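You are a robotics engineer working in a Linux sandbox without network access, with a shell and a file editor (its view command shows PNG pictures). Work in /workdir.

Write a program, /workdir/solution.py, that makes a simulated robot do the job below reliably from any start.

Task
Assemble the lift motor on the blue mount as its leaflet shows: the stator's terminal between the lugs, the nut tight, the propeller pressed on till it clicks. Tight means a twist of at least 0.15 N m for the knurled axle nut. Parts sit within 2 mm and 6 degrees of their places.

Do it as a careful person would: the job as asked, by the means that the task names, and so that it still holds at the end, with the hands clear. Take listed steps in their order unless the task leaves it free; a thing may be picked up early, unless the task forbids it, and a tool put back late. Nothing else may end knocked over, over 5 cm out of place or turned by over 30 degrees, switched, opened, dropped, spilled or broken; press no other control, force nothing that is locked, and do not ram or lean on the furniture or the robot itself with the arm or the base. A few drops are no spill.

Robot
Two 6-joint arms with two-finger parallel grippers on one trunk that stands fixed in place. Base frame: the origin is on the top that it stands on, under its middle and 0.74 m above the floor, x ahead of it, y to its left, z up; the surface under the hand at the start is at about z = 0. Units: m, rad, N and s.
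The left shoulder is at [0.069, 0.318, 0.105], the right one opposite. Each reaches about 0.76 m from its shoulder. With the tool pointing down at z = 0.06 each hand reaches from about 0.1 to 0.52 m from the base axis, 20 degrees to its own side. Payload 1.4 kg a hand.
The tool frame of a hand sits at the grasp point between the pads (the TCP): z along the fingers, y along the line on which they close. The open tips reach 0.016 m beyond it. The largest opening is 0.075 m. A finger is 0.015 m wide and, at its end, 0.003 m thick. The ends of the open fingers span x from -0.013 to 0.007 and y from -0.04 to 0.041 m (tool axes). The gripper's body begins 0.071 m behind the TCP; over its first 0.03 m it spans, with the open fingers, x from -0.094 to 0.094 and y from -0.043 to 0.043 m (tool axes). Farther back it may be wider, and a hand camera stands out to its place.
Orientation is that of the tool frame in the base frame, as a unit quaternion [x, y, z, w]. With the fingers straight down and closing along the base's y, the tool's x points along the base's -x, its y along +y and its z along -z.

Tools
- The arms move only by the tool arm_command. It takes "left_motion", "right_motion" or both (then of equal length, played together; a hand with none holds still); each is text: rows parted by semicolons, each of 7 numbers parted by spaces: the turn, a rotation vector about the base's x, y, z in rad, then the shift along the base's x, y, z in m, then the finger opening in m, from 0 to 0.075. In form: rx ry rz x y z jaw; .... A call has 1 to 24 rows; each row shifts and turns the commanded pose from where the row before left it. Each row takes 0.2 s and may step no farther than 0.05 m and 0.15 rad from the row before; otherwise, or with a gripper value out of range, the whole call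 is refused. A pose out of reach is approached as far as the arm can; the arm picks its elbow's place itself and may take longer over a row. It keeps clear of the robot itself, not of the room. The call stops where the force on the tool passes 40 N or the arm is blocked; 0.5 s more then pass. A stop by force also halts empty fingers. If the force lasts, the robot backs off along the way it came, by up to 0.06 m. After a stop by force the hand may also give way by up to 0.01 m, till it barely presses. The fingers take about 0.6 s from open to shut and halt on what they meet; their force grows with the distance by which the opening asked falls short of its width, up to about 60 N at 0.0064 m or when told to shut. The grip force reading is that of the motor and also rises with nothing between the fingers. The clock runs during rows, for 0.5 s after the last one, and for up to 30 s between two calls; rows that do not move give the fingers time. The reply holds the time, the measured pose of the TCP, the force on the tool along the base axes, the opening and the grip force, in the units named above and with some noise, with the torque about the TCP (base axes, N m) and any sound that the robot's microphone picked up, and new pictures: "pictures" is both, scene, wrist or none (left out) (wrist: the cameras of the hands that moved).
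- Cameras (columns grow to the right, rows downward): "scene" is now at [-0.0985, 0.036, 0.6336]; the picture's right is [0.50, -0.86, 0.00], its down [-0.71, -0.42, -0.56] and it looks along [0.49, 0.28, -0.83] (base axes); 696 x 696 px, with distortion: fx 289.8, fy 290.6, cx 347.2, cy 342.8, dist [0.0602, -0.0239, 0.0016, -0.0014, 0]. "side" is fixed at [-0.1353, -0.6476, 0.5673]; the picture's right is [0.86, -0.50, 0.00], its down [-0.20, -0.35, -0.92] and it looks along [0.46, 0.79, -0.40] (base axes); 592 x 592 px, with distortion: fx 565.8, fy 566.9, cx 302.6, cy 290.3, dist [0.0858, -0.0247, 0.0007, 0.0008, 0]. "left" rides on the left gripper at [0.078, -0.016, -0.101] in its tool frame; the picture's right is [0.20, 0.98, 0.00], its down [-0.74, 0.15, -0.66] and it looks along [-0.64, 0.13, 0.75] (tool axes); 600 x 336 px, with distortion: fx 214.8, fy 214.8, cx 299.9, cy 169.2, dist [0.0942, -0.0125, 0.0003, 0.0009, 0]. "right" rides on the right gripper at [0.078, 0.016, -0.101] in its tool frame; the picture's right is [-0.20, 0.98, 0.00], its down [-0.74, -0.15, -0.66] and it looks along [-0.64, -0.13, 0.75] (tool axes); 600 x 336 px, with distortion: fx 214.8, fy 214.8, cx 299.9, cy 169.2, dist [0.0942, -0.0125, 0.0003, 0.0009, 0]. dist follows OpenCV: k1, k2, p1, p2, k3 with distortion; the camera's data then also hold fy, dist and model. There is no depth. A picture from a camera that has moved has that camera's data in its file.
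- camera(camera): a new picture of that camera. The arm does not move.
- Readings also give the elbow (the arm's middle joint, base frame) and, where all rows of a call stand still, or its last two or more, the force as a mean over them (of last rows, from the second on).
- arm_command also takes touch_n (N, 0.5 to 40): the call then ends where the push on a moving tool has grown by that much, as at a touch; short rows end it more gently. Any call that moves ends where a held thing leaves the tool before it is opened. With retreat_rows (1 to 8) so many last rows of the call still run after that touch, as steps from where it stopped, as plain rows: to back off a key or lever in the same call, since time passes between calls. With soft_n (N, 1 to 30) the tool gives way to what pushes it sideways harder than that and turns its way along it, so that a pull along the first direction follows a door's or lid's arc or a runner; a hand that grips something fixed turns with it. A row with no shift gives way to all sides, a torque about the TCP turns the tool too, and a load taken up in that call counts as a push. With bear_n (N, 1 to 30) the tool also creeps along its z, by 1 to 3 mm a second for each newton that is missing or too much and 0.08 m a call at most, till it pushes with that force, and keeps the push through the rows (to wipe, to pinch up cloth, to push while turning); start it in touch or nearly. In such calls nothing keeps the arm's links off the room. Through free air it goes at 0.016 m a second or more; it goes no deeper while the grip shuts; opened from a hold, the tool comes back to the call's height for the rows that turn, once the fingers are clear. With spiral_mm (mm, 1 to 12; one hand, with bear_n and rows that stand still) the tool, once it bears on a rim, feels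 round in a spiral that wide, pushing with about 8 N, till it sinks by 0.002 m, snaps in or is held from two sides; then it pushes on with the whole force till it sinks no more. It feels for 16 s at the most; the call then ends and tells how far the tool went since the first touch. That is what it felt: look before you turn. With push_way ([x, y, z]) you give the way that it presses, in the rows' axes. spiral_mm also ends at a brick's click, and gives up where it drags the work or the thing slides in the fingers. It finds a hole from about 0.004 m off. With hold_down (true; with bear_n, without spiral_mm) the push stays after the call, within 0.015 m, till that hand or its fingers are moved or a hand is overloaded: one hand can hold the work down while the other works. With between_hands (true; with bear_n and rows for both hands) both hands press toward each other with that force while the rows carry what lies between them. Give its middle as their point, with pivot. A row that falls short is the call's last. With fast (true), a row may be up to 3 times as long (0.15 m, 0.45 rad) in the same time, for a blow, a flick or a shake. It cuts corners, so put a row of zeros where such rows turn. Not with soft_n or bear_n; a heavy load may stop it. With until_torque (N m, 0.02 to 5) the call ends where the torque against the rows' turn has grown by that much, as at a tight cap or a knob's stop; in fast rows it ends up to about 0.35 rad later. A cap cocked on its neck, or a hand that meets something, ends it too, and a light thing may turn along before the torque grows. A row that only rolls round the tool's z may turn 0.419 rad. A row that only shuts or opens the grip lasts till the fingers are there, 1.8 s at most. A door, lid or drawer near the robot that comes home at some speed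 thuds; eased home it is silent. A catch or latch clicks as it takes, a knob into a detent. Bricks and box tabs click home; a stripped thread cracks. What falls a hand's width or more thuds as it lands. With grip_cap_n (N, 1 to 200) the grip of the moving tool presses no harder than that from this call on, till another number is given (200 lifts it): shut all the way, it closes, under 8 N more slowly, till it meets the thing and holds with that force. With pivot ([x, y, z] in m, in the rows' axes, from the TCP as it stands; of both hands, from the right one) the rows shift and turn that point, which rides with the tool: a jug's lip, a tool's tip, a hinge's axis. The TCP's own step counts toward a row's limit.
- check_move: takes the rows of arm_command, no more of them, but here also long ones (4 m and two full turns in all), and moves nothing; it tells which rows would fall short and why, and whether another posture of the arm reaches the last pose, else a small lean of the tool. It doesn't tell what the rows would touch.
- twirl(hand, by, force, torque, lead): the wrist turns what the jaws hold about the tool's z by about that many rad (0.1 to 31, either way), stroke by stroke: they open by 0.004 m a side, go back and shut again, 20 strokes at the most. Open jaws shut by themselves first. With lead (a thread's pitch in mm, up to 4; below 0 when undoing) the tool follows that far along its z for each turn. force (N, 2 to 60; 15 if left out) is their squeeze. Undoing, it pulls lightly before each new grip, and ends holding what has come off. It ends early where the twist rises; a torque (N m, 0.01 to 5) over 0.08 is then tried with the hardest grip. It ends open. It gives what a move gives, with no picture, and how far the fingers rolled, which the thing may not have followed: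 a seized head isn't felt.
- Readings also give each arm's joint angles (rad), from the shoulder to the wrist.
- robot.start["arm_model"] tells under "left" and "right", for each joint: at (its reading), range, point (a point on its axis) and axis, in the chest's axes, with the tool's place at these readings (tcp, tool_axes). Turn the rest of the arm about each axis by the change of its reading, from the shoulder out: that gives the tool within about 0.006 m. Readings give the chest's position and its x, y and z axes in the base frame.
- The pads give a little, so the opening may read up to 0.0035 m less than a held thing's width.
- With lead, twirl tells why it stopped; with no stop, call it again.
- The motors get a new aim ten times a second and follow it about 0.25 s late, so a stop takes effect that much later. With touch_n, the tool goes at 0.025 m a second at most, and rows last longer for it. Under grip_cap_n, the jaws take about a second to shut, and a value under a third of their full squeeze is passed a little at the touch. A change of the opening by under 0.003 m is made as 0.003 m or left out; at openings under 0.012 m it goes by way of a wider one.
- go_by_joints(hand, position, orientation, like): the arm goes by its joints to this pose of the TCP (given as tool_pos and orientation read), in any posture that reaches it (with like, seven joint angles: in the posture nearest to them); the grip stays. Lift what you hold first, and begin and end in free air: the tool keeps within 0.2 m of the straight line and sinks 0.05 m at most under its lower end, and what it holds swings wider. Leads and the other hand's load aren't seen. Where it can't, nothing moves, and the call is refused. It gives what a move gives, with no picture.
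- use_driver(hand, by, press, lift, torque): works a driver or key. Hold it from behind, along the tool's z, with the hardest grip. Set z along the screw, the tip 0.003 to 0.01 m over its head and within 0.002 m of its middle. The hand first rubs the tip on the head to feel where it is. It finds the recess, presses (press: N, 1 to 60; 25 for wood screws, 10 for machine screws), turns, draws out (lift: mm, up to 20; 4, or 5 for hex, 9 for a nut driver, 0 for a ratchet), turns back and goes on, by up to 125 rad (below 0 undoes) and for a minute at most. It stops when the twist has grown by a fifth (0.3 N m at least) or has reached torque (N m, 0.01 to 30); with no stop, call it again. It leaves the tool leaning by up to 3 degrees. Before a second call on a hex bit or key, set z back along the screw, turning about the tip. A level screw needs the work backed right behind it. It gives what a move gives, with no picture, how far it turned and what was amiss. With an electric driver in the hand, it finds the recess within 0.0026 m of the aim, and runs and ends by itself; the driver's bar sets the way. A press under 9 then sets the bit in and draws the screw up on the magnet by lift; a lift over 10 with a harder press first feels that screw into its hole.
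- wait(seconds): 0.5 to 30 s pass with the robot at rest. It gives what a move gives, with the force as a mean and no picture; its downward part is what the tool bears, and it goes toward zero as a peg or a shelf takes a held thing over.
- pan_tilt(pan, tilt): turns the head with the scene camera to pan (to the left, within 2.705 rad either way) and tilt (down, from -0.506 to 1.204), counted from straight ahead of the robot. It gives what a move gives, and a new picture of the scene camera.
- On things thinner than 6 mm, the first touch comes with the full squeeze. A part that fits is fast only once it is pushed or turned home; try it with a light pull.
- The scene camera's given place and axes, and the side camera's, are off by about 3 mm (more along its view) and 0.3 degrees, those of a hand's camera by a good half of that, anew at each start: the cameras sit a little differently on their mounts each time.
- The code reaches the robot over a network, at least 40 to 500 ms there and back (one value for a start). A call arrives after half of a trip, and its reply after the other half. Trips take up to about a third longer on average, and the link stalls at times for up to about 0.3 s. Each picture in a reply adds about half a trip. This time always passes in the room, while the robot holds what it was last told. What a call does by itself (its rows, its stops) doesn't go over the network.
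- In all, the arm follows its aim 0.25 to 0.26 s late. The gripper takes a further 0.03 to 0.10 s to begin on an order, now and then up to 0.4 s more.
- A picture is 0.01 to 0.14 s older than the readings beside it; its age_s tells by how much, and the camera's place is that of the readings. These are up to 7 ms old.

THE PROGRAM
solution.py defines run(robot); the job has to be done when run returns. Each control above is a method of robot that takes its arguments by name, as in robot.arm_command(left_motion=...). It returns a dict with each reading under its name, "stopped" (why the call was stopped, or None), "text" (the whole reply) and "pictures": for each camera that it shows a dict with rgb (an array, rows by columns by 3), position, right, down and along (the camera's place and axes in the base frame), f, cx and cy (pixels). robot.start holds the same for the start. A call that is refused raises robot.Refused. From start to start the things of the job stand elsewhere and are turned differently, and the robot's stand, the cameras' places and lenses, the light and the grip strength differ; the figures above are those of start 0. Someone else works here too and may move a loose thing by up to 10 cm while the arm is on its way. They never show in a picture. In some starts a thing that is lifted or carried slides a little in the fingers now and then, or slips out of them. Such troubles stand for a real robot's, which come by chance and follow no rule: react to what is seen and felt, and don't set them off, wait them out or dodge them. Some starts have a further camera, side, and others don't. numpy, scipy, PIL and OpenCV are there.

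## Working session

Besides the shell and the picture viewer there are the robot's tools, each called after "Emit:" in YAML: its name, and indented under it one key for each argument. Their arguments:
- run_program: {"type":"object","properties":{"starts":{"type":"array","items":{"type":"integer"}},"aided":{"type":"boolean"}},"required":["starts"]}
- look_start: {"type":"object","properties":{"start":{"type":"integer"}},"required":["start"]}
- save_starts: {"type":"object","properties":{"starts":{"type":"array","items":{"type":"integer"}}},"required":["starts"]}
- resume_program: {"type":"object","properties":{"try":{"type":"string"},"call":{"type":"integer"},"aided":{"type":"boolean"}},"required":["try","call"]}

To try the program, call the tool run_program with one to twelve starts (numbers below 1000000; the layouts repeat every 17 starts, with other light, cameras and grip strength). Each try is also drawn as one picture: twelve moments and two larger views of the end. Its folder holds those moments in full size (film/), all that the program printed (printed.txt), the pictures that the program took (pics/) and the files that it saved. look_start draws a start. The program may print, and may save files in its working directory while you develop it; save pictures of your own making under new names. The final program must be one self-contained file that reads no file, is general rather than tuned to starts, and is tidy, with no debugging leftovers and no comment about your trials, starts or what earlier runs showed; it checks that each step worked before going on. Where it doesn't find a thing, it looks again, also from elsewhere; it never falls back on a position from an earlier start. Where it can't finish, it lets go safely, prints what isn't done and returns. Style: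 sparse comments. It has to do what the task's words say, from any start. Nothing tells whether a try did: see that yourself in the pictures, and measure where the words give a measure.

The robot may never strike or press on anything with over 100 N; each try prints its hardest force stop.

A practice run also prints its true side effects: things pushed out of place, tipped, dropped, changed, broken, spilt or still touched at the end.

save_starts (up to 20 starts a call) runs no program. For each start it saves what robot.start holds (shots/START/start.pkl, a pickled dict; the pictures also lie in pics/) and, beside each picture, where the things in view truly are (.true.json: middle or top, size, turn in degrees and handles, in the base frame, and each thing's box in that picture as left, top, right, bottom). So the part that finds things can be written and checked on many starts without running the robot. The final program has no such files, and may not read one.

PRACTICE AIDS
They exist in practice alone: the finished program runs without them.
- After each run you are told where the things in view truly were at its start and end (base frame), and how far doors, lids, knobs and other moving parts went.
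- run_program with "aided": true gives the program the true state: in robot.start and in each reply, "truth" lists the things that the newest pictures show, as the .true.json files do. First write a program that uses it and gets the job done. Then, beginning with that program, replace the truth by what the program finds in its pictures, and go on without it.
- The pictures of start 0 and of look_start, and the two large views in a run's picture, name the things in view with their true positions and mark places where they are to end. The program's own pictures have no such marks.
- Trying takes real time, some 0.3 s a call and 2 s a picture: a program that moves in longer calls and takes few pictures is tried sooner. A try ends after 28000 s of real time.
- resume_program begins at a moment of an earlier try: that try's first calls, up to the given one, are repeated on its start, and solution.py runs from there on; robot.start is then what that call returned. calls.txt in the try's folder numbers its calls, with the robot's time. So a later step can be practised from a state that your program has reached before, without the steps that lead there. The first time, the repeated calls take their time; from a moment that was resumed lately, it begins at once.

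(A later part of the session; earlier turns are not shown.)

```bash
cd /workdir/dev; sed -n 328,415p p8_job.py
```

```text
    def settle(self, found, R, lift, slack, reach=8):
        """Set the open fingers `lift` above their hold on the part. Returns its place, the TCP and the miss."""
        step, arm, miss = self.step, self.arm, UP
        for count in range(8):
            found, p = self.measure(found, 8 if count else reach)
            self.last_seen = found
            last, miss, ease = miss, step.grasp(found, R) + found.axis * lift - p, min(count, 5)
            note(" miss", miss)
            low, high = (-0.008, 0.008) if lift else (-0.002 - step.depth * ease / 20, 0.002 + ease / 3000)
            if norm(miss[:2]) < slack * (1 + ease / 4) and low < miss[2] < high:
                return found, p, miss
            if norm(miss - last) < 0.3 * norm(last) and miss[2] < 0.001 and not self.over_axle(found):
                # The fingertips stand on something.
                if miss[2] < -0.006:
                    break
                arm.nudge(arm.pose()[0], miss * [1, 1, 0] + UP * 0.004)
            elif norm(miss) > 0.007:
                self.move(arm, arm.pose()[0] + miss, R, step=0.01, rest=2)
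            else:
                arm.nudge(arm.pose()[0], miss)
        self.pegs += [[*(p + R @ finger[0])[:2], 0.003, p[2] - 0.008] for finger in fingers(arm.gap)]
        raise Mishap("the fingers don't get round it")

    def straddle(self, guess, R):
        """Bring the open fingers down round the part. Returns its place, also in tool axes."""
        step, arm = self.step, self.arm
        arm.jaw, lift = step.opening, step.depth + 0.012
        self.travel(arm, step.grasp(guess, R) + guess.axis * lift, R)
        found, _, miss = self.settle(guess, R, lift, 0.003, 18)
        R = tilted(found.axis) @ tilted(guess.axis).T @ R
        self.move(arm, arm.pose()[0] + miss - found.axis * lift, R, step=0.01, rest=2)
        found, p, _ = self.settle(found, R, 0, 0.0015)
        return found, found.within(p, arm.pose()[1])

    def grips(self):
        return abs(self.arm.gap - 2 * self.step.shape.radius + 0.0015) < 0.0027

    def take(self, found):
        step, shape = self.step, self.step.shape
        self.last_seen = found
        for arm in self.by_reach(found.top):
            plan = self.planner(arm, found).transfer(step, found)
            if plan:
                break
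        else:
            raise Mishap("neither hand reaches it")
        self.use(arm)
        R, self.heading = plan
        found, held = self.straddle(found, R)
        arm.grip(0)
        note("grip", arm.gap)
        if not self.grips():
            raise Mishap("the fingers didn't close on it")
        held.top[1] = arm.middle
        self.held, self.felt = held, self.over_axle(found)
        if not self.over_axle(found):
            self.taken = found, heading_of(R)
        if shape in (BEARING, SPACER):
            self.pegs.append([*found.top[:2], 0.007, 0.024])
        self.regard(arm.look())

    def lift(self):
        arm, found = self.arm, self.last_seen
        if self.step.shape in (BEARING, SPACER):
            # Pulled straight off its peg, it can take the light board along.
            arm.wiggle(0.012)
        p, R = arm.pose()
        if self.step.shape is PROPELLER and not self.over_axle(found):
            # A blade may lie under the mount's flange.
            offset = (found.top - self.mount.centre) * [1, 1, 0]
            away = offset - found.way * np.clip(offset @ found.way, -0.14, 0.14)
            if norm(away) < 0.06:
                p = p + UP * 0.006
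                self.move(arm, p, R, step=0.004)
                p = p + away * (0.068 / norm(away) - 1)
                self.move(arm, p, R, step=0.01)
        self.move(arm, p + UP * 0.02, R, step=0.007, rest=0)

    def upright(self):
        """The tool's axes that hold the part upright and turned as the leaflet shows."""
        R = attitude(self.heading, 0)
        R = tilted(R @ self.held.axis).T @ R
        return R if self.held.way is None else rot(UP * self.misturn(R @ self.held.way)) @ R

    def misturn(self, way):
        return wrap(self.mount.yaw + np.pi - bearing_of(way), np.pi if self.step.shape is PROPELLER else 2 * np.pi)
```

```bash
cd /workdir/dev; cat p6_spot.py p6b_fall.py
```

```text
CELL = 0.002
BENCH = np.stack(np.meshgrid(np.arange(-0.04, 0.66, CELL), np.arange(-0.52, 0.76, CELL), indexing="ij"), -1)
# For each part: the height at which it is sought, radii in mm, and the features' levels at those radii.
LOOKS = {
    "bearing": (0.024, [0, 7, 10, 14], {"red": [0.15, 0.35, 0.2, 0], "yellow": [0, 0.02, 0.02, 0]}),
    "spacer": (0.024, [0, 7, 11], {"red": [0.1, 0.07, 0], "yellow": [0.25, 0.2, 0]}),
    "stator": (0.028, [0, 15, 19, 23, 30], {"red": [-0.06, -0.14, 0, 0.17, 0], "yellow": [0.03, 0.14, 0.17, 0.16, 0]}),
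    "bell": (0.023, [0, 8, 23, 34], {"red": [0.65, 0.95, 0.95, 0], "yellow": [-0.06, -0.11, -0.11, 0]}),
    "nut": (0.026, [0, 2, 4, 7, 12], {"pit": [0.8, 0.62, 0.15, -0.15, 0], "red": [0] * 5, "yellow": [0] * 5}),
}


def overhead(view, height):
    """Colour features on a level plane, as if seen from above. Bare bench and board read zero."""
    if height not in view.cache:
        uv = view.project(np.dstack([BENCH, np.full(BENCH.shape[:2], height)]))
        shown = view.shows(uv).astype(np.float32)
        tint(view, "light")
        r, g, b = np.moveaxis(cv2.remap(view.cache["rgb"], uv.astype(np.float32), None, cv2.INTER_LINEAR), 2, 0)
        level = (r + g + b) / 3
        coarse = np.clip(np.where(shown, level, 1) * 100, 0, 255).astype(np.uint8)[::2, ::2]
        ground = cv2.resize(cv2.medianBlur(coarse, 25), level.shape[::-1]) / np.float32(100) + 0.1
        logs = np.log(level + 0.15)
        features = {"red": (r - g) / (level + 0.2), "yellow": (g - b) / (level + 0.2),
                    "dark": np.clip(1.6 - 2 * (level + 0.1) / ground, 0, 0.7), "pit": blur(logs, 2) - logs,
                    "hole": cv2.erode(logs, np.uint8(np.abs(np.hypot(*patch(0.01)) - 0.0075) < 0.001)) - logs}
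        view.cache[height] = {name: image * shown for name, image in features.items()}
    return view.cache[height]


def match(features, template, window, floor=0.15):
    """How much each place looks like the template, from 0 to 1."""
    def spread(image, kernel):
        return cv2.filter2D(image, -1, kernel.astype(np.float32), borderType=cv2.BORDER_CONSTANT)

    power = sum((image ** 2).sum() for image in template.values())
    product = sum(spread(features[name], image) for name, image in template.items())
    energy = np.maximum(spread(sum(features[name] ** 2 for name in template), window), 0)
    return product / np.sqrt((energy + floor * power) * power)


def patch(radius):
    """Forward and leftward distances on a square of cells."""
    n = int(radius / CELL)
    return np.mgrid[-n:n + 1, -n:n + 1] * CELL


def peaks(score, least, count=4):
    rows, columns = np.nonzero((score > least) & (score == cv2.dilate(score, np.ones((13, 13)))))
    return sorted(zip(score[rows, columns], rows, columns), reverse=True)[:count]


def spot_round(view, shape, allowed):
    radii = np.hypot(*patch(shape.radius + 0.014))
    height, marks, levels = LOOKS[shape.name]
    template = {name: np.interp(radii * 1000, marks, level) for name, level in levels.items()}
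    score = match(overhead(view, height), template, radii < shape.radius + 0.014) * allowed
    if shape is NUT:
        score *= np.clip(0.5 + cv2.dilate(overhead(view, height)["hole"], np.ones((3, 3))), 0, 1)
    return [(s, Place(np.r_[BENCH[i, j], height])) for s, i, j in peaks(score, 0.4)]


def spot_propeller(view, allowed):
    dark = {"dark": cv2.resize(overhead(view, 0.012)["dark"], None, fx=0.5, fy=0.5, interpolation=cv2.INTER_AREA)}
    x, y = patch(0.08) * 2
    angles, scores = np.radians(np.arange(0, 180, 5)), []
    for angle in angles:
        along, across = np.abs(x * np.cos(angle) + y * np.sin(angle)), np.abs(y * np.cos(angle) - x * np.sin(angle))
        width = np.interp(along, [0, 0.012, 0.022, 0.05, 0.08, 0.14], [0.02, 0.018, 0.009, 0.016, 0.014, 0.004])
        body = 0.6 * np.clip((width - across) / 0.006 + 0.5, 0, 1) * (along < 0.14)
        scores.append(match(dark, {"dark": body}, (across < 0.036) & (along < 0.16)))
    score = np.max(scores, 0) * allowed[::2, ::2]
    best = angles[np.argmax(scores, 0)]
    return [(s, Place(np.r_[BENCH[2 * i, 2 * j] + CELL / 2, 0.04], UP, flat(best[i, j])))
            for s, i, j in peaks(score, 0.4)]


def spot(view, shape, allowed):
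    """Places that look like the part, best first, each with its score."""
    found = spot_propeller(view, allowed) if shape is PROPELLER else spot_round(view, shape, allowed)
    if shape in (BEARING, SPACER):
        # The stator's windings and terminal have their colours.
        stators = [place.top for score, place in spot_round(view, STATOR, allowed) if score > 0.6]
        found = [(score - 0.15 * any(norm(place.top - top) < 0.048 for top in stators), place)
                 for score, place in found]
    return sorted(found, key=lambda pair: -pair[0])


def spot_mount(view, allowed):
    """The best match of the blue plate, as (score, mount)."""
    features = overhead(view, 0.005)
    blue = {"blue": np.clip(-features["red"] - features["yellow"], 0, 0.8) * (features["red"] < 0)}
    x, y = patch(0.09)
    best = (0, None)
    for yaw in np.radians(np.arange(-44, 46, 2)):
        reach = np.maximum(np.abs(x * np.cos(yaw) + y * np.sin(yaw)), np.abs(y * np.cos(yaw) - x * np.sin(yaw)))
        plate = np.clip((Mount.HALF - reach) / CELL + 0.5, 0, 1) * (np.hypot(x, y) > 0.04)
        score = match(blue, {"blue": 0.8 * plate}, (reach < 0.065) & (np.hypot(x, y) > 0.04)) * allowed
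        if score.max() > best[0]:
            best = (score.max(), Mount(BENCH.reshape(-1, 2)[score.argmax()], yaw))
    return best


SHINE, STEEL, BLACK, HOLLOW = [(level,) * 3 for level in (1.3, 0.75, 0.28, 0.1)]
SEAL, BRASS, BORE, GLINT = (0.8, 0.35, 0.35), (0.8, 0.63, 0.27), (0.45, 0.35, 0.12), (1.6, 1.35, 0.65)
RED, COPPER, GREEN = (0.75, 0.12, 0.2), (0.8, 0.5, 0.3), (0.35, 0.5, 0.35)
# Each part from top to bottom as coloured pieces, each the hull of circles given by radius and depth in mm.
BODIES = {
    "bearing": [(BLACK, 4, 0), (STEEL, 5.8, 0), (SEAL, 9.3, 0), (STEEL, 11, 0, 11, 7), (SEAL, 9.3, 7), (STEEL, 5.8, 7),
                (BLACK, 4, 7)],
    "spacer": [(BORE, 4.2, 0), (BRASS, 6.9, 0, 6.9, 10), (BORE, 4.2, 10)],
    "stator": [(BLACK, 17, 0), (GREEN, 20, 0), (COPPER, 25, 2, 25, 20), (GREEN, 20, 22), (BLACK, 17, 22)],
    "bell": [(STEEL, 9, 0), (RED, 14, 0, 29, 5, 29, 9), (BLACK, 29, 9, 29, 28), (RED, 24, 23)],
    "nut": [(BLACK, 3.9, 0), (SHINE, 12.6, 0), (STEEL, 12.6, 0, 12.6, 12), (SHINE, 12.6, 12),
            (STEEL, 6.3, 12, 6.3, 19), (BLACK, 3.9, 19)],
    "propeller": [(BLACK, 1, 0, 10, 4, 15, 9, 18, 16, 18.7, 22, 18.7, 40), (HOLLOW, 15.5, 40)],
}


AXES = [flat(angle) * np.sin(tilt) + UP * np.cos(tilt)
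        for tilt, count in ((0, 1), (0.45, 8), (np.pi / 2, 18), (1.9, 14), (2.7, 8), (np.pi, 1))
        for angle in np.arange(count) * 2 * np.pi / count]


def bench_colours(view, known):
    """The bench from above. What this view doesn't show stays as it was known."""
    uv = view.project(np.dstack([BENCH, np.full(BENCH.shape[:2], 0.012)]))
    colours = cv2.remap(tint(view, "any"), uv.astype(np.float32), None, cv2.INTER_LINEAR)
    return np.where(view.shows(uv)[..., None], colours, known)


def relief(colours, radius):
    """How much a thing of this radius stands out from its surroundings. NaN where the bench is unseen."""
    seen = np.isfinite(colours).astype(np.float32)
    inner, outer = (blur(np.nan_to_num(colours), sigma) / (blur(seen, sigma) + 1e-3)
                    for sigma in np.array([0.33, 1.5]) * radius / CELL)
    return norm(inner - outer + 0 * colours, axis=-1)


def free_room(colours):
    """How far each place is from anything but bare bench."""
    return cv2.distanceTransform(np.uint8(relief(colours, 0.012) < 0.06), cv2.DIST_L2, 5) * CELL


def spot_neighbours(colours):
    """The wooden boards that carry other people's parts, as upright cylinders."""
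    r, g, b = np.moveaxis(np.nan_to_num(colours), 2, 0)
    wood = np.uint8((r - g > 0.04) & (g - b > 0.08) & (r - g < 1.5 * (g - b)))
    _, labels, sizes, _ = cv2.connectedComponentsWithStats(cv2.dilate(wood, np.ones((3, 3))))
    for label in np.flatnonzero(sizes[1:, cv2.CC_STAT_AREA] * CELL ** 2 > 0.004) + 1:
        cv2.fillConvexPoly(wood, cv2.convexHull(cv2.findNonZero(np.uint8(labels == label))), 2)
    inside = cv2.erode(wood, np.ones((17, 17)))[::10, ::10] == 2
    return [[x, y, 0.02, 0.07] for x, y in BENCH[::10, ::10][inside]]


def novelty(before, now, shape):
    """How clearly something of the part's size has turned up at each place."""
    new = np.nan_to_num(np.fmin(relief(now - before, shape.radius), relief(now, shape.radius)))
    return blur(new, shape.radius / CELL / 3)


def spot_changes(new, near):
    """The likeliest places for a part that fell near a point."""
    score = new / (1 + (norm(BENCH - near[:2], axis=-1) / 0.15) ** 2)
    return [Place(np.r_[BENCH[i, j], 0.022]) for _, i, j in peaks(score, 0.05, 2)]


def traits(rgb):
    """Edges, whichever side is the brighter, and colours."""
    dx, dy = (cv2.Sobel(np.log(rgb + 0.15), -1, *order, scale=0.125) for order in ((1, 0), (0, 1)))
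    strength = (dx * dx + dy * dy).mean(2) + 0.01
    r, g, b = np.moveaxis(rgb, 2, 0)
    level = (r + g + b) / 3
    return {"square": blur((dx * dx - dy * dy).mean(2) / strength, 1),
            "oblique": blur((2 * dx * dy).mean(2) / strength, 1),
            "red": 1.5 * (r - g) / (level + 0.2), "yellow": 1.5 * (g - b) / (level + 0.2),
            "dark": np.maximum(0.7 - 1.3 * level, 0)}


def paint(view, shape, middle, axis, half):
    """A small picture of the part, centred on its middle."""
    picture = np.ones((2 * half + 1, 2 * half + 1, 3), np.float32)
    ring = flat(np.linspace(0, 6.1, 24)) @ np.linalg.svd(axis[None])[2][[1, 2, 0]]
    top, corner = middle + axis * shape.height / 2, view.project(middle) - half
    for colour, *circles in BODIES[shape.name][::-1 if (view.t - middle) @ axis > 0 else 1]:
        radii, depths = np.reshape(circles, (-1, 2, 1, 1)).swapaxes(0, 1) / 1000
        uv = view.project(top + ring * radii - axis * depths).reshape(-1, 2) - corner
        cv2.fillConvexPoly(picture, cv2.convexHull((uv * 16).astype(np.int32)), colour, shift=4)
    sight = (view.t - middle) / norm(view.t - middle)
    if shape in (NUT, SPACER):
        # Glints run along the side.
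        ways = ring[::2][ring[::2] @ sight > 0.1] if shape is NUT else [ring[(ring @ (sight + UP / 2)).argmax()]]
        for way in ways:
            ends = top + way * (shape.radius - 0.001) - np.outer([0.001, min(0.011, shape.height - 0.001)], axis)
            ends = (view.project(ends) - corner).round().astype(int).tolist()
            cv2.line(picture, *ends, SHINE if shape is NUT else GLINT)
    return picture


def match_pose(views, shape, middle, axes, reach):
    """The likeliest pose near a place, as (score, middle, axis)."""
    steps = np.linspace(-reach, reach, 29)
    grid = middle + np.stack(np.meshgrid(steps, steps, np.linspace(-0.008, 0.008, 9)), -1).reshape(-1, 3)
    # A part is likelier to stand or lie than to lean.
    scores = np.outer([-0.02 * np.sqrt(abs(axis[2]) * norm(axis[:2]) * 2) for axis in axes], np.ones(len(grid)))
    for view in views:
        scale = 1.2 * view.K[0, 0] / max((middle - view.t) @ view.R[:, 2], 0.1)
        half = int(scale * np.hypot(shape.radius, shape.height / 2)) + 5
        wide, centre = half + int(scale * (reach + 0.008)), view.project(middle)
        seen = traits(blur(cv2.getRectSubPix(tint(view, "rgb"), (2 * wide + 1,) * 2, tuple(centre)), 0.8))
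        uv = view.project(grid) - centre + wide
        for score, axis in zip(scores, axes):
            picture = paint(view, shape, middle, axis, half)
            window = cv2.dilate(np.uint8(picture[..., 1] != 1), np.ones((7, 7)))
            fit = match(seen, traits(blur(picture, 1.0)), window)
            score += sample(0.7 * cv2.dilate(fit, np.ones((3, 3))) + 0.3 * fit, uv) / len(views)
    i, j = np.unravel_index(scores.argmax(), scores.shape)
    return scores[i, j], grid[j], axes[i]


def how_it_lies(views, shape, middle):
    """The pose of a part that may have tipped over, as (score, middle, axis, the line of its blades)."""
    if shape is PROPELLER:
        # It can only roll round its blades.
        seen = [pair for view in views for pair in spot(view, shape, norm(BENCH - middle[:2], axis=-1) < 0.05)]
        if not seen:
            return 0, middle, UP, None
        way = max(seen, key=lambda pair: pair[0])[1].way
        axes = [rot(way * angle) @ UP for angle in np.radians(np.arange(0, 360, 10))]
        return *match_pose(views, shape, middle, axes, 0.028), way
    _, middle, axis = match_pose(views, shape, middle, AXES, 0.028)
    sides, turns = np.linalg.svd(axis[None])[2][1:], np.linspace(-0.26, 0.26, 5)
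    axes = AXES[:1] + [rot([a, b] @ sides) @ axis for a in turns for b in turns]
    return *match_pose(views, shape, middle, axes, 0.01), None
```

```bash
cd /workdir/dev; cat p7_plan.py p5_part.py
```

```text
class Step:
    """How a part is fitted. Heights are those of its foot above the bench.

    score, share, likeness: how well it has to match when sought, when seen close up, and after a fall.
    depth: how far below its top the fingertips go.
    entry: where it meets what guides it. release: where it is let go. seat: where it ends.
    """

    def __init__(self, shape, score, share, likeness, depth, entry, release, seat):
        self.shape, self.score, self.share, self.likeness = shape, score, share, likeness
        self.depth, self.entry, self.release, self.seat = depth, entry, release, seat
        self.top = seat + shape.height
        self.opening = min(2 * shape.radius + 0.024, OPEN)

    def grasp(self, place, R):
        """The TCP for holding the part with the tool's axes R."""
        depth = self.depth
        if place.top[2] - self.shape.height < 0.013:
            depth = min(depth, self.shape.height - 0.0017)
        return place.top - place.axis * (depth - 0.004) - R @ [0.001, 0, 0.012]


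STEPS = [
    Step(BEARING, 0.82, 0.55, 0.45, 0.008, Mount.TIP, 0.045, 0.035),
    Step(SPACER, 0.78, 0.55, 0.62, 0.008, Mount.TIP, 0.047, 0.042),
    Step(BEARING, 0.82, 0.55, 0.45, 0.008, Mount.TIP, 0.054, 0.052),
    Step(STATOR, 0.60, 0.40, 0.47, 0.013, 0.0365, 0.030, 0.030),
    Step(BELL, 0.82, 0.55, 0.60, 0.017, 0.058, 0.036, 0.0365),
    Step(NUT, 0.58, 0.35, 0.38, 0.009, Mount.TIP, 0.0668, 0.060),
    Step(PROPELLER, 0.72, 0.35, 0.58, 0.034, 0.079, 0.061, 0.059),
]
REVERSIBLE = (BEARING, SPACER, STATOR)
PITCHES = (0.03, 0.15, 0.25, 0.35, 0.47)
ROLLS = np.linspace(-1.8, 1.8, 19)


def footprint(shape, place):
    """A part as upright cylinders: x, y, radius, height."""
    cylinders = [[*place.top[:2], shape.radius, place.top[2] + 0.004]]
    if shape is PROPELLER:
        for along in np.arange(-0.125, 0.13, 0.025):
            cylinders.append([*(place.top + place.way * along)[:2], 0.016, place.top[2] - 0.02])
    return cylinders


class Planner:
    """Chooses how the hand is turned, so that it reaches and stays clear of things."""

    def __init__(self, arm, mount, done, obstacles, chance):
        self.arm, self.mount, self.chance = arm, mount, chance
        self.obstacles = np.array([[*arm.base[:2], 0.06, 0.3], [0, 0, 0.045, 0.7]] + obstacles)
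        x, y, _ = mount.centre
        self.motor = np.array([[x, y, 0.004, Mount.TIP], [x, y, Mount.FLANGE_R, 0.033],
                               [*(mount.centre - flat(mount.yaw) * 0.034)[:2], 0.012, 0.037]]
                              + [[*screw[:2], 0.005, screw[2]] for screw in mount.screws()]
                              + [[x, y, step.shape.radius, step.top] for step in done])

    def cost(self, p, R, gap, rise):
        roll = wrap(heading_of(R) - self.arm.outward(p))
        if abs(roll) > 1.9:
            return np.inf
        margin = flat(self.arm.outward(p)) * 0.006
        q = self.arm.solve(p + margin + UP * rise, R)
        if q is None or self.arm.solve(p - margin, R, q) is None:
            return np.inf
        hand = hand_points(gap)
        points = p + hand @ R.T
        if points[hand[:, 2] < -0.03, 2].min() < 0.01:
            return np.inf
        on_motor = norm((p - self.mount.centre)[:2]) < 0.012
        cylinders = self.obstacles if on_motor else np.r_[self.obstacles, self.motor]
        beside = norm(points[:, None, :2] - cylinders[:, :2], axis=2) - cylinders[:, 2]
        room = np.maximum(beside, points[:, 2:] - cylinders[:, 3]).min(0)
        # The leaflet stands behind the work and leans away from it.
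        wrist = self.arm.chain.links(q)[3][3:] + [0.05, 0, 0]
        overhang = max((np.r_[points, wrist] @ [1, 0, -0.5]).max() - self.mount.centre[0] - 0.11, 0)
        return 3 * (np.maximum(1 - room / 0.012, 0) ** 2).sum() + 30 * overhang + 0.3 * roll ** 2 + self.chance()

    def vantage(self, point, height, rolls):
        """A pose from which the camera looks down at a point."""
        options = []
        for pitch in PITCHES + (0.6,):
            for heading in self.arm.outward(point) + rolls:
                p, R = np.r_[point[:2], height] - flat(heading) * 0.03, attitude(heading, pitch)
                p[0] = min(p[0], self.mount.centre[0] + 0.1)
                options.append((2 * pitch + self.cost(p, R, OPEN, 0), p, R))
        cost, p, R = min(options, key=lambda option: option[0])
        return (p, R) if cost < np.inf else None

    def transfer(self, step, found):
        """The tool's axes for taking the part and its heading over the axle, or None."""
        seated = Place(self.mount.centre + UP * (step.entry + step.shape.height))

        @functools.cache
        def take(heading, pitch):
            R = tilted(found.axis) @ attitude(heading, pitch)
            return self.cost(step.grasp(found, R), R, step.opening, step.depth + 0.012)

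        @functools.cache
        def put(heading, pitch):
            R = attitude(heading, pitch)
            return self.cost(step.grasp(seated, R), R, step.opening, 0.012)

        lugs = self.mount.yaw + np.pi
        if step.shape is STATOR:
            pairs = [(bearing_of(found.way) + turn, lugs + turn) for turn in np.arange(12) * np.pi / 6]
        elif step.shape is PROPELLER:
            pairs = [(bearing_of(found.way) + turn + one, lugs + turn + other)
                     for turn in (-0.5, 0.5) for one in (0, np.pi) for other in (0, np.pi)]
        else:
            pairs = [(self.arm.outward(found.top) + one, self.arm.outward(seated.top) + other)
                     for one in ROLLS for other in ROLLS]
        cost, pitch, first, second = min((4 * pitch + take(first, pitch) + put(second, pitch), pitch, first, second)
                                         for pitch in PITCHES for first, second in pairs)
        note("plan", self.arm.side, cost, pitch, wrap(first - self.arm.outward(found.top)), wrap(second - self.arm.outward(seated.top)))
        return (tilted(found.axis) @ attitude(first, pitch), second) if cost < np.inf else None

    def free_spots(self, room):
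        """Bare places near the mount, where the hand has play."""
        off = np.abs(norm(BENCH - self.arm.base[:2], axis=-1) - 0.29)
        x, y = np.moveaxis(BENCH - self.mount.centre[:2], 2, 0)
        usable = (off < 0.07) & (BENCH[..., 0] > 0.16) & (norm(BENCH, axis=-1) > 0.2) & (x < 0.09) & (abs(y) < 0.3)
        score, spots = (np.minimum(room, 0.08) + 0.01 - 0.1 * off) * usable, []
        for _ in range(6):
            spots.append(np.r_[BENCH.reshape(-1, 2)[score.argmax()], 0])
            score *= norm(BENCH - spots[-1][:2], axis=-1) > 0.04
        return spots

    def overturn(self, step, middle, axis, way, room):
        """Poses for taking a tipped part across its level diameter, and for setting it down more upright."""
        shape, outward, inverted = step.shape, self.arm.outward, axis[2] < -0.8
        headings = bearing_of(axis) + np.array([0, np.pi])
        if inverted:
            headings = outward(middle) + ROLLS[::2] if way is None else bearing_of(way) + np.array([1.57, -1.57])

        def option(point, heading, pitch):
            R = attitude(heading, pitch)
            p = point - R @ [-0.001, 0, 0.006]
            return self.cost(p, R, step.opening, 0.025), pitch, p, R

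        def crowding(points, margin):
            gaps = sample(room, (points[:, 1::-1] - BENCH[0, 0, ::-1]) / CELL)
            return np.maximum(1 - gaps / margin, 0).max()

        takes, puts, pitches = [], [], np.linspace(-0.88, 0.88, 17)
        for heading in headings[np.abs(wrap(headings - outward(middle))) < 1.7]:
            for pitch in pitches:
                lean = wrap(np.arctan2(-axis @ flat(heading), axis[2]) - pitch)
                # The spinner is held on that side of the blades from which the fingers come.
                along = {NUT: 0.003, PROPELLER: 0.005 if abs(lean) < 1.7 else -0.019}.get(shape, 0)
                cost, _, *pose = option(middle + axis * along, heading, pitch)
                takes.append((cost + 6 * (shape is PROPELLER and 1.45 < abs(lean) < 2.4), lean, pose))
        height = shape.radius if inverted else max(shape.height / 2 + 0.004, 0.011)
        for spot in self.free_spots(room):
            for heading in outward(spot) + np.array([-1.6, -1.3, 1.3, 1.6]):
                span = np.outer(np.linspace(-0.14, 0.14, 15), flat(heading + np.pi / 2)) * (shape is PROPELLER)
                crowd = 8 * crowding(spot[None], shape.radius + 0.035) + 5 * crowding(spot + span, 0.025)
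                options = [option(spot + UP * height, heading, pitch) for pitch in pitches[::2]]
                # It may take a second turn, for which the hand has to lean both ways there.
                crowd += min(options[1][0] + options[-2][0], 10) * (0.5 if axis[2] < 0.5 else 0)
                puts += [(cost + crowd + crowding(p + HAND @ R.T, 0.02), pitch, (p, R)) for cost, pitch, p, R in options]
        period = np.pi if shape in REVERSIBLE else 2 * np.pi
        plans = [(first + second + 6 * max(abs(wrap(lean + pitch, period)), 0.1), take, put)
                 for first, lean, take in takes for second, pitch, put in puts]
        cost, take, put = min(plans, key=lambda plan: plan[0], default=(np.inf, None, None))
        note("overturn", self.arm.side, cost, *[(p, round(wrap(heading_of(R) - outward(p)), 2), round(np.arcsin(R[:, 2] @ flat(heading_of(R))), 2))[i] for p, R in ((take, put) if take else ()) for i in range(3)])
        return (take, put) if cost < np.inf else None


class Place:
    """Where a part is: the middle of its top, its axis, and the way its terminal or blades point."""

    def __init__(self, top, axis=UP, way=None):
        self.top, self.axis, self.way = top, axis, way

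    def moved(self, p, R):
        return Place(p + R @ self.top, R @ self.axis, None if self.way is None else R @ self.way)

    def within(self, p, R):
        return self.moved(-R.T @ p, R.T)


def around(axis, angles):
    """Directions square to a nearly upright axis, by their bearings."""
    return flat(angles) @ tilted(axis).T


class Shape:
    """A turned part, known by the circles on which a colour ends.

    A circle is (colour, radius, depth below the top, +1 if the colour lies inside it or -1,
    and the arc that shows, in degrees from the side that faces the camera).
    tilt: how far it may lean where it lies. plain: its outline is too weak to tell its distance.
    """

    def __init__(self, name, radius, height, contrast, circles, tilt=0.01, plain=False):
        self.name, self.radius, self.height, self.contrast, self.circles = name, radius, height, contrast, circles
        self.tilt, self.plain = tilt, plain

    def edges(self, eye, top, axis):
        near = np.cross(np.cross(axis, eye - top), axis)
        near /= norm(near)
        for colour, radius, depth, sign, (first, last) in self.circles:
            angles = np.radians(np.linspace(first, last, max(3, int((last - first) * (radius + 0.004) * 7))))
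            angles = np.r_[angles, -angles]
            ways = np.outer(np.cos(angles), near) + np.outer(np.sin(angles), np.cross(axis, near))
            yield colour, ways * radius - axis * depth, np.cross(axis, ways), ways * sign

    def align(self, view, top, axis, reach):
        """The place, across the line of sight, where the circles match best."""
        shifts = np.stack(np.meshgrid(*[np.arange(-reach, reach + 1)] * 2), -1).reshape(-1, 1, 2)
        score, count = 0, 0
        for colour, points, tangents, outwards in self.edges(view.t, top, axis):
            uv, across = normals(view, top + points[::2], tangents[::2], outwards[::2])
            fall = contrast(tint(view, colour), uv - 1.5 * across + shifts, uv + 1.5 * across + shifts)
            score, count = score + np.arcsinh(fall / self.contrast).sum(1), count + len(uv)
        ray = view.rays(view.project(top) + shifts[score.argmax()])[0]
        return view.t + ray * ((top - view.t) @ axis) / (ray @ axis)

    def direction(self, view, top, axis, guess):
        return None

    def fit(self, view, guess, spread, tilt, reach):
        """The part's place and the share of its circles seen, from a guess good to `spread` and `tilt`."""
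        top, axis = guess.top, guess.axis
        sides = np.linalg.svd(axis[None])[2][1:]
        scale = np.linalg.cholesky(spread) if np.ndim(spread) == 2 else np.diag(spread)
        x = np.r_[np.linalg.solve(scale, self.align(view, top, axis, reach) - top), 0, 0, 0]
        for reach in (3, 2, 1.5):
            turn, rows, count = rot(x[3:5] @ sides), [], 0
            for colour, points, tangents, outwards in self.edges(view.t, top + scale @ x[:3], turn @ axis):
                uv, across = normals(view, top + scale @ x[:3] + points, tangents, outwards)
                found, fall = seek_edges(tint(view, colour), uv, across, reach)
                shown = view.shows(uv)
                rows.append(np.c_[points @ turn, found, across][shown & (fall > self.contrast / 2)])
                count += shown.sum()
            rows = np.concatenate(rows)

            def residuals(x):
                uv = view.project(top + scale @ x[:3] + rows[:, :3] @ rot(x[3:5] @ sides).T)
                return ((uv - rows[:, 3:5]) * rows[:, 5:]).sum(1) + x[5]

            x, information, r = refine(residuals, x, np.zeros(6), [1, 1, 1, tilt, tilt, 0.2], reach / 2.5)
        view.debug = (rows, r, information, x)
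        top, axis = top + scale @ x[:3], rot(x[3:5] @ sides) @ axis
        angle = self.direction(view, top, axis, None if guess.way is None else bearing_of(tilted(axis).T @ guess.way))
        place = Place(top, axis, None if angle is None else around(axis, angle))
        return place, (np.abs(r) < 0.6).sum() / max(count, 12)

    def locate(self, view, guess, rise, reach):
        """Like fit, for a part that lies loose and whose height is good to `rise`."""
        return self.fit(view, guess, [0.01, 0.01, rise], self.tilt, reach)


class Nut(Shape):
    def locate(self, view, guess, rise, reach):
        """Its steel can be as grey as what it lies on, so its dark bore counts too."""
        found, share = super().locate(view, guess, rise, reach)
        ring = flat(np.linspace(0, 6, 12))
        bore, top = (sample(tint(view, "light"), view.project(found.top + ring * r)) for r in (0.0015, 0.008))
        return found, share + 0.5 * (0.6 - bore.mean() / (np.percentile(top, 20) + 1e-3))


class Stator(Shape):
    ANGLES = np.radians(np.arange(0, 360, 2))

    def terminal(self, view, top, axis):
        """Roughly which way the terminal points, or None if it doesn't show."""
        points = around(axis, self.ANGLES)[:, None] * np.linspace(0.031, 0.038, 4)[:, None] - axis * 0.020
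        sight = view.t - top - points
        rises = np.linspace(0, 0.020, 6)[:, None, None, None]
        passes = norm(np.cross(points + sight * rises / (sight @ axis)[..., None], axis), axis=-1).min(0)
        uv = view.project(top + points)
        orange = sample(tint(view, "yellow"), uv) > 0.25 * sample(tint(view, "light"), uv) + 0.08
        share = (orange & (passes > 0.027) & view.shows(uv)).mean(1)
        window = uniform_filter1d(share, 11, mode="wrap")
        if window.max() < 0.4:
            return None
        offsets = wrap(self.ANGLES - self.ANGLES[window.argmax()])
        return self.ANGLES[window.argmax()] + np.average(offsets, weights=share * (np.abs(offsets) < 0.3))

    def direction(self, view, top, axis, guess):
        """The bearing of the tooth that carries the terminal."""
        seen = self.terminal(view, top, axis)
        guess = guess if seen is None else seen
        if guess is None:
            return None
        points = around(axis, self.ANGLES)[:, None] * np.array([[0.022], [0.0232]]) - axis * 0.0018
        copper = sample(tint(view, "red"), view.project(top + points)).mean(1)
        copper -= uniform_filter1d(copper, 15, mode="wrap")
        facing = np.maximum(np.cos(self.ANGLES - bearing_of(view.t - top)), 0) ** 2
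        return guess + wrap(np.angle((copper * facing) @ np.exp(12j * self.ANGLES)) / 12 - guess, np.pi / 6)


class Propeller(Shape):
    """Known by the dark outline of its spinner."""
    DEPTHS = np.r_[0.022 * np.linspace(0.1, 1, 30) ** 2, np.linspace(0.024, 0.034, 6)]
    RADII = 0.0186 * (1 - (1 - np.minimum(DEPTHS / 0.022, 1)) ** 2) ** 0.6
    PROFILE = np.array([RADII, DEPTHS, np.arctan(np.gradient(RADII, DEPTHS))])

    def edges(self, eye, top, axis):
        yield from super().edges(eye, top, axis)
        near = np.cross(np.cross(axis, eye - top), axis)
        radius, depth, slope = self.PROFILE
        cosine = (radius - np.tan(slope) * ((eye - top) @ axis + depth)) / norm(near)
        keep = np.tile(np.abs(cosine) < 1, 2)
        angles = np.outer([1, -1], np.arccos(np.clip(cosine, -1, 1))).ravel()[keep, None]
        radius, depth, slope = np.tile(self.PROFILE, 2)[:, keep, None]
        ways = (np.cos(angles) * near + np.sin(angles) * np.cross(axis, near)) / norm(near)
        points, outwards = ways * radius - axis * depth, ways * np.cos(slope) + axis * np.sin(slope)
        yield "dark", points, np.cross(outwards, top + points - eye), outwards

    def direction(self, view, top, axis, guess):
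        """The bearing of the blades."""
        angles = guess + np.radians(np.arange(-30, 30.1, 0.5))
        along, across = np.meshgrid(np.outer([1, -1], np.linspace(0.045, 0.125, 12)), np.linspace(-1, 1, 9))
        across = across * np.interp(np.abs(along), [0.045, 0.07, 0.13], [0.017, 0.018, 0.008])
        points = (around(axis, angles)[:, None] * along.reshape(-1, 1)
                  + around(axis, angles + np.pi / 2)[:, None] * across.reshape(-1, 1))
        uv = view.project(top - axis * 0.028 + points)
        shown = view.shows(uv)
        dark = (shown * sample(tint(view, "dark"), uv)).sum(1) - 0.9 * 10
        dark /= shown.sum(1) + 10
        if np.ptp(dark) < 0.1:
            return guess
        return np.average(angles, weights=np.maximum(dark - dark.max() + 0.2 * np.ptp(dark), 0))


WHOLE = (5, 175)
BEARING = Shape("bearing", 0.011, 0.007, 0.12, [("red", 0.00928, 0, 1, WHOLE), ("red", 0.00583, 0.00018, -1, WHOLE)])
SPACER = Shape("spacer", 0.007, 0.010, 0.10, [("brass", 0.00665, 0, 1, (95, 175)), ("brass", 0.0064, 0.01, 1, (5, 80)),
                                              ("brass", 0.00645, 0.005, 1, (84, 90))], plain=True)
STATOR = Stator("stator", 0.025, 0.022, 0.12, [("green", 0.02014, 0.0009, 1, WHOLE), ("light", 0.0174, 0, -1, WHOLE)])
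BELL = Shape("bell", 0.029, 0.028, 0.12, [("red", 0.02926, 0.005, 1, (100, 175)), ("red", 0.02914, 0.0089, 1, (5, 75)),
                                          ("red", 0.0089, 0, -1, WHOLE)], tilt=0.12)
NUT = Nut("nut", 0.013, 0.019, 0.16, [("any", 0.00385, 0, -1, WHOLE), ("any", 0.0124, 0, 1, WHOLE),
                                      ("any", 0.0124, 0.0135, 1, (5, 70))], plain=True)
PROPELLER = Propeller("propeller", 0.019, 0.040, 0.14, [("dark", 0.0187, 0.040, 1, (5, 75))])
```

```bash
cd /workdir/dev; cat p1_core.py p2_arm.py
```

```text
"""Assemble the lift motor: bearing, spacer, bearing, stator, bell, nut, propeller."""
import functools
from contextlib import suppress

import cv2
import numpy as np
from scipy.ndimage import map_coordinates, uniform_filter1d
from scipy.optimize import least_squares
from scipy.spatial.transform import Rotation

UP = np.array([0.0, 0.0, 1.0])
DOWN = np.diag([-1.0, 1.0, -1.0])
OPEN = 0.075
norm = np.linalg.norm
# A finger's corners in tool axes, with y counted outward from its pad.
FINGER = np.array([(x, y, z) for z, back, thick in ((0.0165, -0.004, 0.003), (-0.015, -0.022, 0.010),
                                                    (-0.04, -0.05, 0.021), (-0.054, -0.092, 0.027),
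                                                    (-0.075, -0.092, 0.027))
                   for x in (0.0075, back) for y in (0, thick)])
# The underside of the gripper's body, and the camera.
HAND = np.array([(x, y, -0.071) for x in np.linspace(-0.094, 0.02, 5) for y in (-0.043, 0, 0.043)]
                + [(x, y, z) for x, z in ((0.06, -0.09), (0.094, -0.085), (0.11, -0.105)) for y in (-0.035, 0, 0.035)])


class Mishap(Exception):
    """Something went wrong that is worth another try."""


class Trouble(Exception):
    """The job can't go on."""


def rot(vector):
    return cv2.Rodrigues(np.asarray(vector, float))[0]


def rotvec(matrix):
    return Rotation.from_matrix(matrix).as_rotvec()


def wrap(angle, period=2 * np.pi):
    return (angle + period / 2) % period - period / 2


def flat(angle):
    return np.stack([np.cos(angle), np.sin(angle), 0 * angle], -1)


def bearing_of(vector):
    return np.arctan2(vector[1], vector[0])


def attitude(heading, pitch):
    """Tool axes: the camera faces `heading` and the fingers lean that way by `pitch`."""
    return rot(heading * UP) @ rot([0, -pitch, 0]) @ DOWN


def heading_of(R):
    return bearing_of(np.cross(R[:, 1], UP))


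def tilted(axis):
    """The least turn that takes the vertical to this axis."""
    return rot(np.cross(UP, axis) / np.sinc(np.arccos(min(axis[2], 1.0)) / np.pi))


def fingers(gap):
    return [(FINGER + [0, gap / 2, 0]) * [1, side, 1] for side in (1, -1)]


def hand_points(gap):
    return np.concatenate([HAND] + [np.linspace(finger[:-4], finger[4:], 4).reshape(-1, 3) for finger in fingers(gap)])


def sample(image, uv):
    if image.ndim == 3:
        return np.stack([sample(layer, uv) for layer in np.moveaxis(image, 2, 0)], -1)
    return map_coordinates(image, [uv[..., 1], uv[..., 0]], order=1, mode="nearest")


def blur(image, sigma):
    return cv2.GaussianBlur(image, (0, 0), sigma)


class Chain:
    """Kinematics of one arm."""

    def __init__(self, start, side):
        model = start["arm_model"][side]
        self.used = [i for i, axis in enumerate(model["axis"]) if norm(axis) > 0.5]
        chest = np.array(start["chest position"])
        self.at = np.array(model["at"])[self.used]
        self.limits = np.array(model["range"])[self.used]
        self.points = np.array(model["point"])[self.used] + chest
        axes = np.array(model["axis"])[self.used]
        self.axes = axes / norm(axes, axis=1)[:, None]
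        self.tcp = np.array(model["tcp"]) + chest
        self.tool = Rotation.from_matrix(np.array(model["tool_axes"]).T).as_matrix()

    def links(self, q):
        R, t, axes, points = np.eye(3), np.zeros(3), [], []
        for axis, point, angle in zip(self.axes, self.points, q - self.at):
            axes.append(R @ axis)
            points.append(R @ point + t)
            R = R @ rot(axis * angle)
            t = points[-1] - R @ point
        return R @ self.tcp + t, R @ self.tool, np.array(axes), np.array(points)

    def pose(self, q):
        return self.links(q)[:2]

    def jacobian(self, q, point=None):
        p, _, axes, points = self.links(q)
        return np.vstack([np.cross(axes, (p if point is None else point) - points).T, axes.T])

    def solve(self, p, R, q):
        for _ in range(30):
            here, turned, axes, points = self.links(q)
            miss = np.r_[p - here, rotvec(R @ turned.T)]
            if np.abs(miss).max() < 3e-5:
                return q
            J = np.vstack([np.cross(axes, here - points).T, axes.T])
            step = np.linalg.solve(J.T @ J + 1e-5 * np.eye(6), J.T @ miss)
            q = q + step * min(1.0, 0.5 / np.abs(step).max())
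        return None

    def loads(self, q):
        """Rough gravity torque on each joint, in N m."""
        p, _, axes, points = self.links(q)
        masses = [(2, 1.4, (points[1] + points[2]) / 2), (3, 1.0, (points[2] + 2 * points[3]) / 3),
                  (5, 0.9, (points[5] + p) / 2 + (points[5] - p) * 0.4)]
        torque = np.zeros(6)
        for n, mass, centre in masses:
            torque[:n] += (np.cross(centre - points[:n], -9.81 * mass * UP) * axes[:n]).sum(1)
        return torque


class View:
    """A picture and the camera that took it."""

    def __init__(self, picture):
        self.rgb = picture["rgb"]
        self.t = np.array(picture["position"], float)
        axes = np.array([picture["right"], picture["down"], picture["along"]]).T
        self.R = Rotation.from_matrix(axes).as_matrix()
        self.K = np.array([[picture["f"], 0, picture["cx"]],
                           [0, picture.get("fy", picture["f"]), picture["cy"]], [0, 0, 1]])
        self.dist = np.array(picture.get("dist", np.zeros(5)), float)
        self.hidden = np.zeros(self.rgb.shape[:2], np.float32)
        self.cache = {}

    def project(self, points):
        local = (np.asarray(points) - self.t) @ self.R
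        depth = np.maximum(local[..., 2], 1e-3)
        x, y = local[..., 0] / depth, local[..., 1] / depth
        r2 = np.minimum(x * x + y * y, 3.0)
        k1, k2, p1, p2, k3 = self.dist
        gain = 1 + r2 * (k1 + r2 * (k2 + r2 * k3))
        u = x * gain + 2 * p1 * x * y + p2 * (r2 + 2 * x * x)
        v = y * gain + p1 * (r2 + 2 * y * y) + 2 * p2 * x * y
        return np.stack([u * self.K[0, 0] + self.K[0, 2], v * self.K[1, 1] + self.K[1, 2]], -1)

    def rays(self, uv):
        plain = cv2.undistortPoints(np.array(uv, float).reshape(-1, 1, 2), self.K, self.dist).reshape(-1, 2)
        return np.c_[plain, np.ones(len(plain))] @ self.R.T

    def ground(self, uv, z):
        rays = self.rays(uv)
        return self.t + rays * ((z - self.t[2]) / np.minimum(rays[:, 2:], -1e-3))

    def shows(self, uv, margin=4):
        height, width = self.rgb.shape[:2]
        return ((uv[..., 0] > margin) & (uv[..., 0] < width - 1 - margin) & (uv[..., 1] > margin)
                & (uv[..., 1] < height - 1 - margin) & (sample(self.hidden, uv) < 0.5))

    def hide(self, points):
        """Mark the outline of a convex body as hiding what lies behind it."""
        cv2.fillConvexPoly(self.hidden, cv2.convexHull(self.project(points).round().astype(np.int32)), 1.0)


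class Arm:
    """One arm. Poses are true ones: the readings plus errors learnt from views of the mount."""
    # Six joint offsets, the sag of three joints under load, and a shift of the whole arm.
    ERROR_SPREAD = np.array([0.04] * 6 + [0.002, 0.003, 0.008] + [0.004, 0.004, 0.001])
    STIFFNESS = np.array([80, 80, 80, 10, 10, 10])
    # The offset of the commanded pose, each joint's bias, and the share by which its friction is off.
    DRIVE_SPREAD = np.repeat([0.002, 0.004, 0.003, 0.15], [3, 3, 6, 6])
    DRIVE_DRIFT = np.repeat([0.0002, 0, 0.0007, 0.003], [3, 3, 6, 6])
    SCATTER = np.array([0.004, 0.006, 0.007, 0.005, 0.004, 0.008])

    def __init__(self, robot, side):
        self.robot, self.side = robot, side
        self.chain = Chain(robot.start, side)
        self.base = self.chain.points[0] * [1, 1, 0]
        self.read(robot.start)
        self.jaw = OPEN
        self.command = self.q
        self.bias, self.friction = np.zeros(6), np.ones(6)
        self.doubt = np.diag(self.DRIVE_SPREAD ** 2)
        self.errors = np.zeros(12)
        self.sightings = []
        self.lens_shift = np.zeros(3)
        self.middle = 0.0
        self.heard = ""
        view = View(robot.start["pictures"][side])
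        self.lens_R = self.chain.tool.T @ view.R
        self.lens_t = self.chain.tool.T @ (view.t - self.reading("tool_pos"))
        self.lens_readings = [self.lens_t]

    def reading(self, name):
        return np.array(self.reply[f"{self.side}_{name}"])

    def read(self, reply):
        self.reply = reply
        self.q = self.reading("joint angles")[self.chain.used]

    @property
    def gap(self):
        return float(self.reading("finger_gap"))

    def bent(self, q):
        return q + self.errors[:6] + np.r_[0, self.errors[6:9], 0, 0] * self.chain.loads(q)

    def pose(self, q=None):
        p, R = self.chain.pose(self.bent(self.q if q is None else q))
        return p + self.errors[9:], R

    def eye(self, q=None):
        p, R = self.pose(q)
        return p + R @ (self.lens_t + self.lens_shift), R @ self.lens_R

    def tool(self, view):
        """The tool's pose that goes with a view's."""
        R = view.R @ self.lens_R.T
        return view.t - R @ (self.lens_t + self.lens_shift), R

    def learn(self, view, point, weight):
        """Fit the errors to one more view. `weight` tells how well its pose is known, taken about `point`."""
        self.sightings.append((view.q, view.t, view.R, point, weight))

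        def residuals(errors):
            self.errors, misses = errors, []
            for q, t, R, pivot, weight in self.sightings:
                eye, axes = self.eye(q)
                turn = axes @ R.T
                misses.append(weight @ np.r_[eye + turn @ (pivot - t) - pivot, rotvec(turn)])
            return np.concatenate(misses)

        self.errors = refine(residuals, self.errors, np.zeros(12), self.ERROR_SPREAD, 1.0, robust=False)[0]

    def outward(self, p):
        return bearing_of(p - self.base)

    def solve(self, p, R, seed=None):
        """Motor angles for a true pose, or None if it is out of reach."""
        if seed is None:
            seed = self.chain.at.copy()
            seed[0] += self.chain.axes[0, 2] * wrap(self.outward(p) - self.outward(self.chain.tcp))
            seed[5] = self.chain.axes[5, 2] * wrap(heading_of(R) - self.outward(p))
        true = self.chain.solve(p - self.errors[9:], R, seed)
        if true is None:
            return None
        q = true - (self.bent(true) - true)
        return q if self.slack(q) > 0 else None

    def slack(self, q):
        low, high = self.chain.limits.T
        return min((q - low).min() - 0.05, (high - q).min() - 0.05, q[2] - 0.25)

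    def lean(self, p, R, seed=None):
        """Like solve, but lets the fingers lean outward as far as it takes."""
        axis = np.cross(flat(self.outward(p)), UP)
        for angle in np.arange(0, 1.0, 0.04):
            q = self.solve(p, rot(axis * angle) @ R, seed)
            if q is not None:
                return q
        raise Mishap(f"the {self.side} arm can't reach {p.round(3)}")

    def band(self, q):
        """How far each joint trails its command through friction."""
        shoulder = 0.004 + 0.0025 * abs(self.chain.loads(q)[1])
        return self.friction * [0.005, shoulder, 0.017, 0.012, 0.0098, 0.012]

    def adapt(self, lead, moved):
        """Kalman filter on where the joints that moved have come to rest."""
        to_joints, trail = np.linalg.inv(self.chain.jacobian(self.q)), lead * self.band(self.q)
        H = np.c_[to_joints, np.eye(6), np.diag(trail)][moved]
        gain = self.doubt @ H.T @ np.linalg.inv(H @ self.doubt @ H.T + np.diag(self.SCATTER[moved] ** 2))
        change = gain @ np.clip(self.command - self.q - self.bias - trail, -0.025, 0.025)[moved]
        self.doubt += np.diag(self.DRIVE_DRIFT ** 2) - gain @ H @ self.doubt
        self.command = self.command - to_joints @ change[:6]
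        self.bias += change[6:12]
        self.friction *= 1 + change[12:]

    def send(self, commands, **options):
        rows = []
        p0, R0 = self.chain.pose(self.command)
        for command in commands:
            p1, R1 = self.chain.pose(command)
            turn, shift = rotvec(R1 @ R0.T), p1 - p0
            n = int(max(norm(turn) / 0.148, norm(shift) / 0.049)) + 1
            rows += [" ".join(f"{v:.6f}" for v in [*turn / n, *shift / n, self.jaw])] * n
            p0, R0 = p1, R1
        for i in range(0, len(rows), 24):
            self.read(self.robot.arm_command(**{self.side + "_motion": "; ".join(rows[i:i + 24])}, **options))
            self.heard += str(self.reply.get("heard", ""))
            if self.reply["stopped"] or "out of reach" in self.reply["text"]:
                self.command = self.q
                self.doubt[:6] = self.doubt[:, :6] = 0
                self.doubt[:6, :6] = np.diag(self.DRIVE_SPREAD[:6] ** 2)
                return False
        self.command = commands[-1]
        return True

    def follow(self, path, rest=1, free=True, **options):
        """Run through motor angles, leading each joint by its friction."""
        start = last = self.q
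        lead = np.clip((self.command - start - self.bias) / self.band(start), -1, 1)
        commands = []
        for q in path:
            lead = np.where(np.abs(q - last) > 4e-4, np.sign(q - last), lead * 0.5)
            commands.append(q + self.bias + lead * self.band(q))
            last = q
        done = self.send(commands + commands[-1:] * rest, **options)
        if done and free and rest and np.abs(last - self.q).max() < 0.05:
            self.adapt(lead, (np.abs(lead) == 1) & (lead * (self.q - start) > -0.002))
        return done

    def line(self, p, R, step, twist):
        """Motor angles along a path that is straight unless it has to curve round the arm's base."""
        p0, R0 = self.pose()
        a0, a1 = self.outward(p0), self.outward(p)
        r0, r1 = norm((p0 - self.base)[:2]), norm((p - self.base)[:2])
        rolls, tilts = [], []
        for angle, axes in ((a0, R0), (a1, R)):
            heading = heading_of(axes)
            rolls.append(wrap(heading - angle))
            tilts.append(rotvec(rot(-heading * UP) @ axes @ DOWN))
        swing = wrap(a1 - a0)
        length = norm([swing * (r0 + r1) / 2, r1 - r0, p[2] - p0[2]])
        turn = abs(swing + rolls[1] - rolls[0]) + norm(tilts[1] - tilts[0])
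        n = int(max(length / step, turn / twist)) + 1
        path, q = [], self.q
        for s in np.arange(1, n + 1) / n:
            angle, shares = a0 + s * swing, np.array([1 - s, s])
            chord = np.sinc(swing / np.pi) / (shares * np.sinc(shares * swing / np.pi) / [r0, r1]).sum()
            point = self.base + flat(angle) * max(chord, min(r0, r1, 0.22)) + UP * (p0[2] + s * (p[2] - p0[2]))
            heading = angle + rolls[0] + s * (rolls[1] - rolls[0])
            q = self.lean(point, rot(heading * UP) @ rot(tilts[0] + s * (tilts[1] - tilts[0])) @ DOWN, q)
            path.append(q)
        return path

    def move(self, p, R, step=0.03, twist=0.13, **options):
        return self.follow(self.line(np.asarray(p, float), R, step, twist), **options)

    def levers(self, point):
        """How far a point of the tool moves for each joint's turn."""
        return self.chain.jacobian(self.bent(self.q), point - self.errors[9:])[:3]

    def shifted(self, point, shift, joints):
        q = self.q.copy()
        q[joints] += np.linalg.solve(self.levers(point)[:len(joints), joints], shift[:len(joints)])
        return q

    def nudge(self, point, shift):
        """Shift a point of the tool a little, with few joints: the wrist's are the finest."""
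        return self.follow([self.shifted(point, shift, [3, 4] if abs(shift[2]) < 0.002 else [1, 3, 4])], rest=2)

    def wiggle(self, rise):
        """Rise in small circles, so that what the hand holds comes loose from what it sits on."""
        turns, point = np.arange(1, 23) / 6, self.pose()[0]
        helix = flat(2 * np.pi * turns) * 0.002 + np.outer(turns / turns[-1], UP * rise)
        return self.follow([self.shifted(point, shift, [1, 3, 4]) for shift in helix], free=False)

    def press(self, point, force):
        """Push straight down at a point of the tool."""
        give = -self.levers(point)[2] / self.STIFFNESS
        return self.follow([self.q + give * f for f in np.linspace(max(force - 6, 1), force, 3)], rest=2, free=False)

    def relax(self):
        self.send([self.q + self.bias] * 2)

    def grip(self, opening):
        self.jaw = float(np.clip(opening, 0, OPEN))
        self.send([self.command] * 2)

    def look(self):
        view = View(self.robot.camera(camera=self.side)["pictures"][self.side])
        p, R = self.chain.pose(self.q)
        self.lens_readings.append(R.T @ (view.t - p))
        R = view.R @ self.lens_R.T
        self.q = view.q = self.chain.solve(view.t - R @ np.median(self.lens_readings, axis=0), R, self.q)
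        return self.mask(view)

    def mask(self, view):
        view.t, view.R = self.lens_t + self.lens_shift, self.lens_R
        palm = np.array([(x, y, z) for x in (0.01, -0.05) for y in (-0.045, 0.045) for z in (-0.06, -0.1)])
        for body in fingers(self.gap) + [palm]:
            view.hide(np.maximum(body, [-0.045, -1, -1]))
        view.t, view.R = self.eye(view.q)
        return view
```

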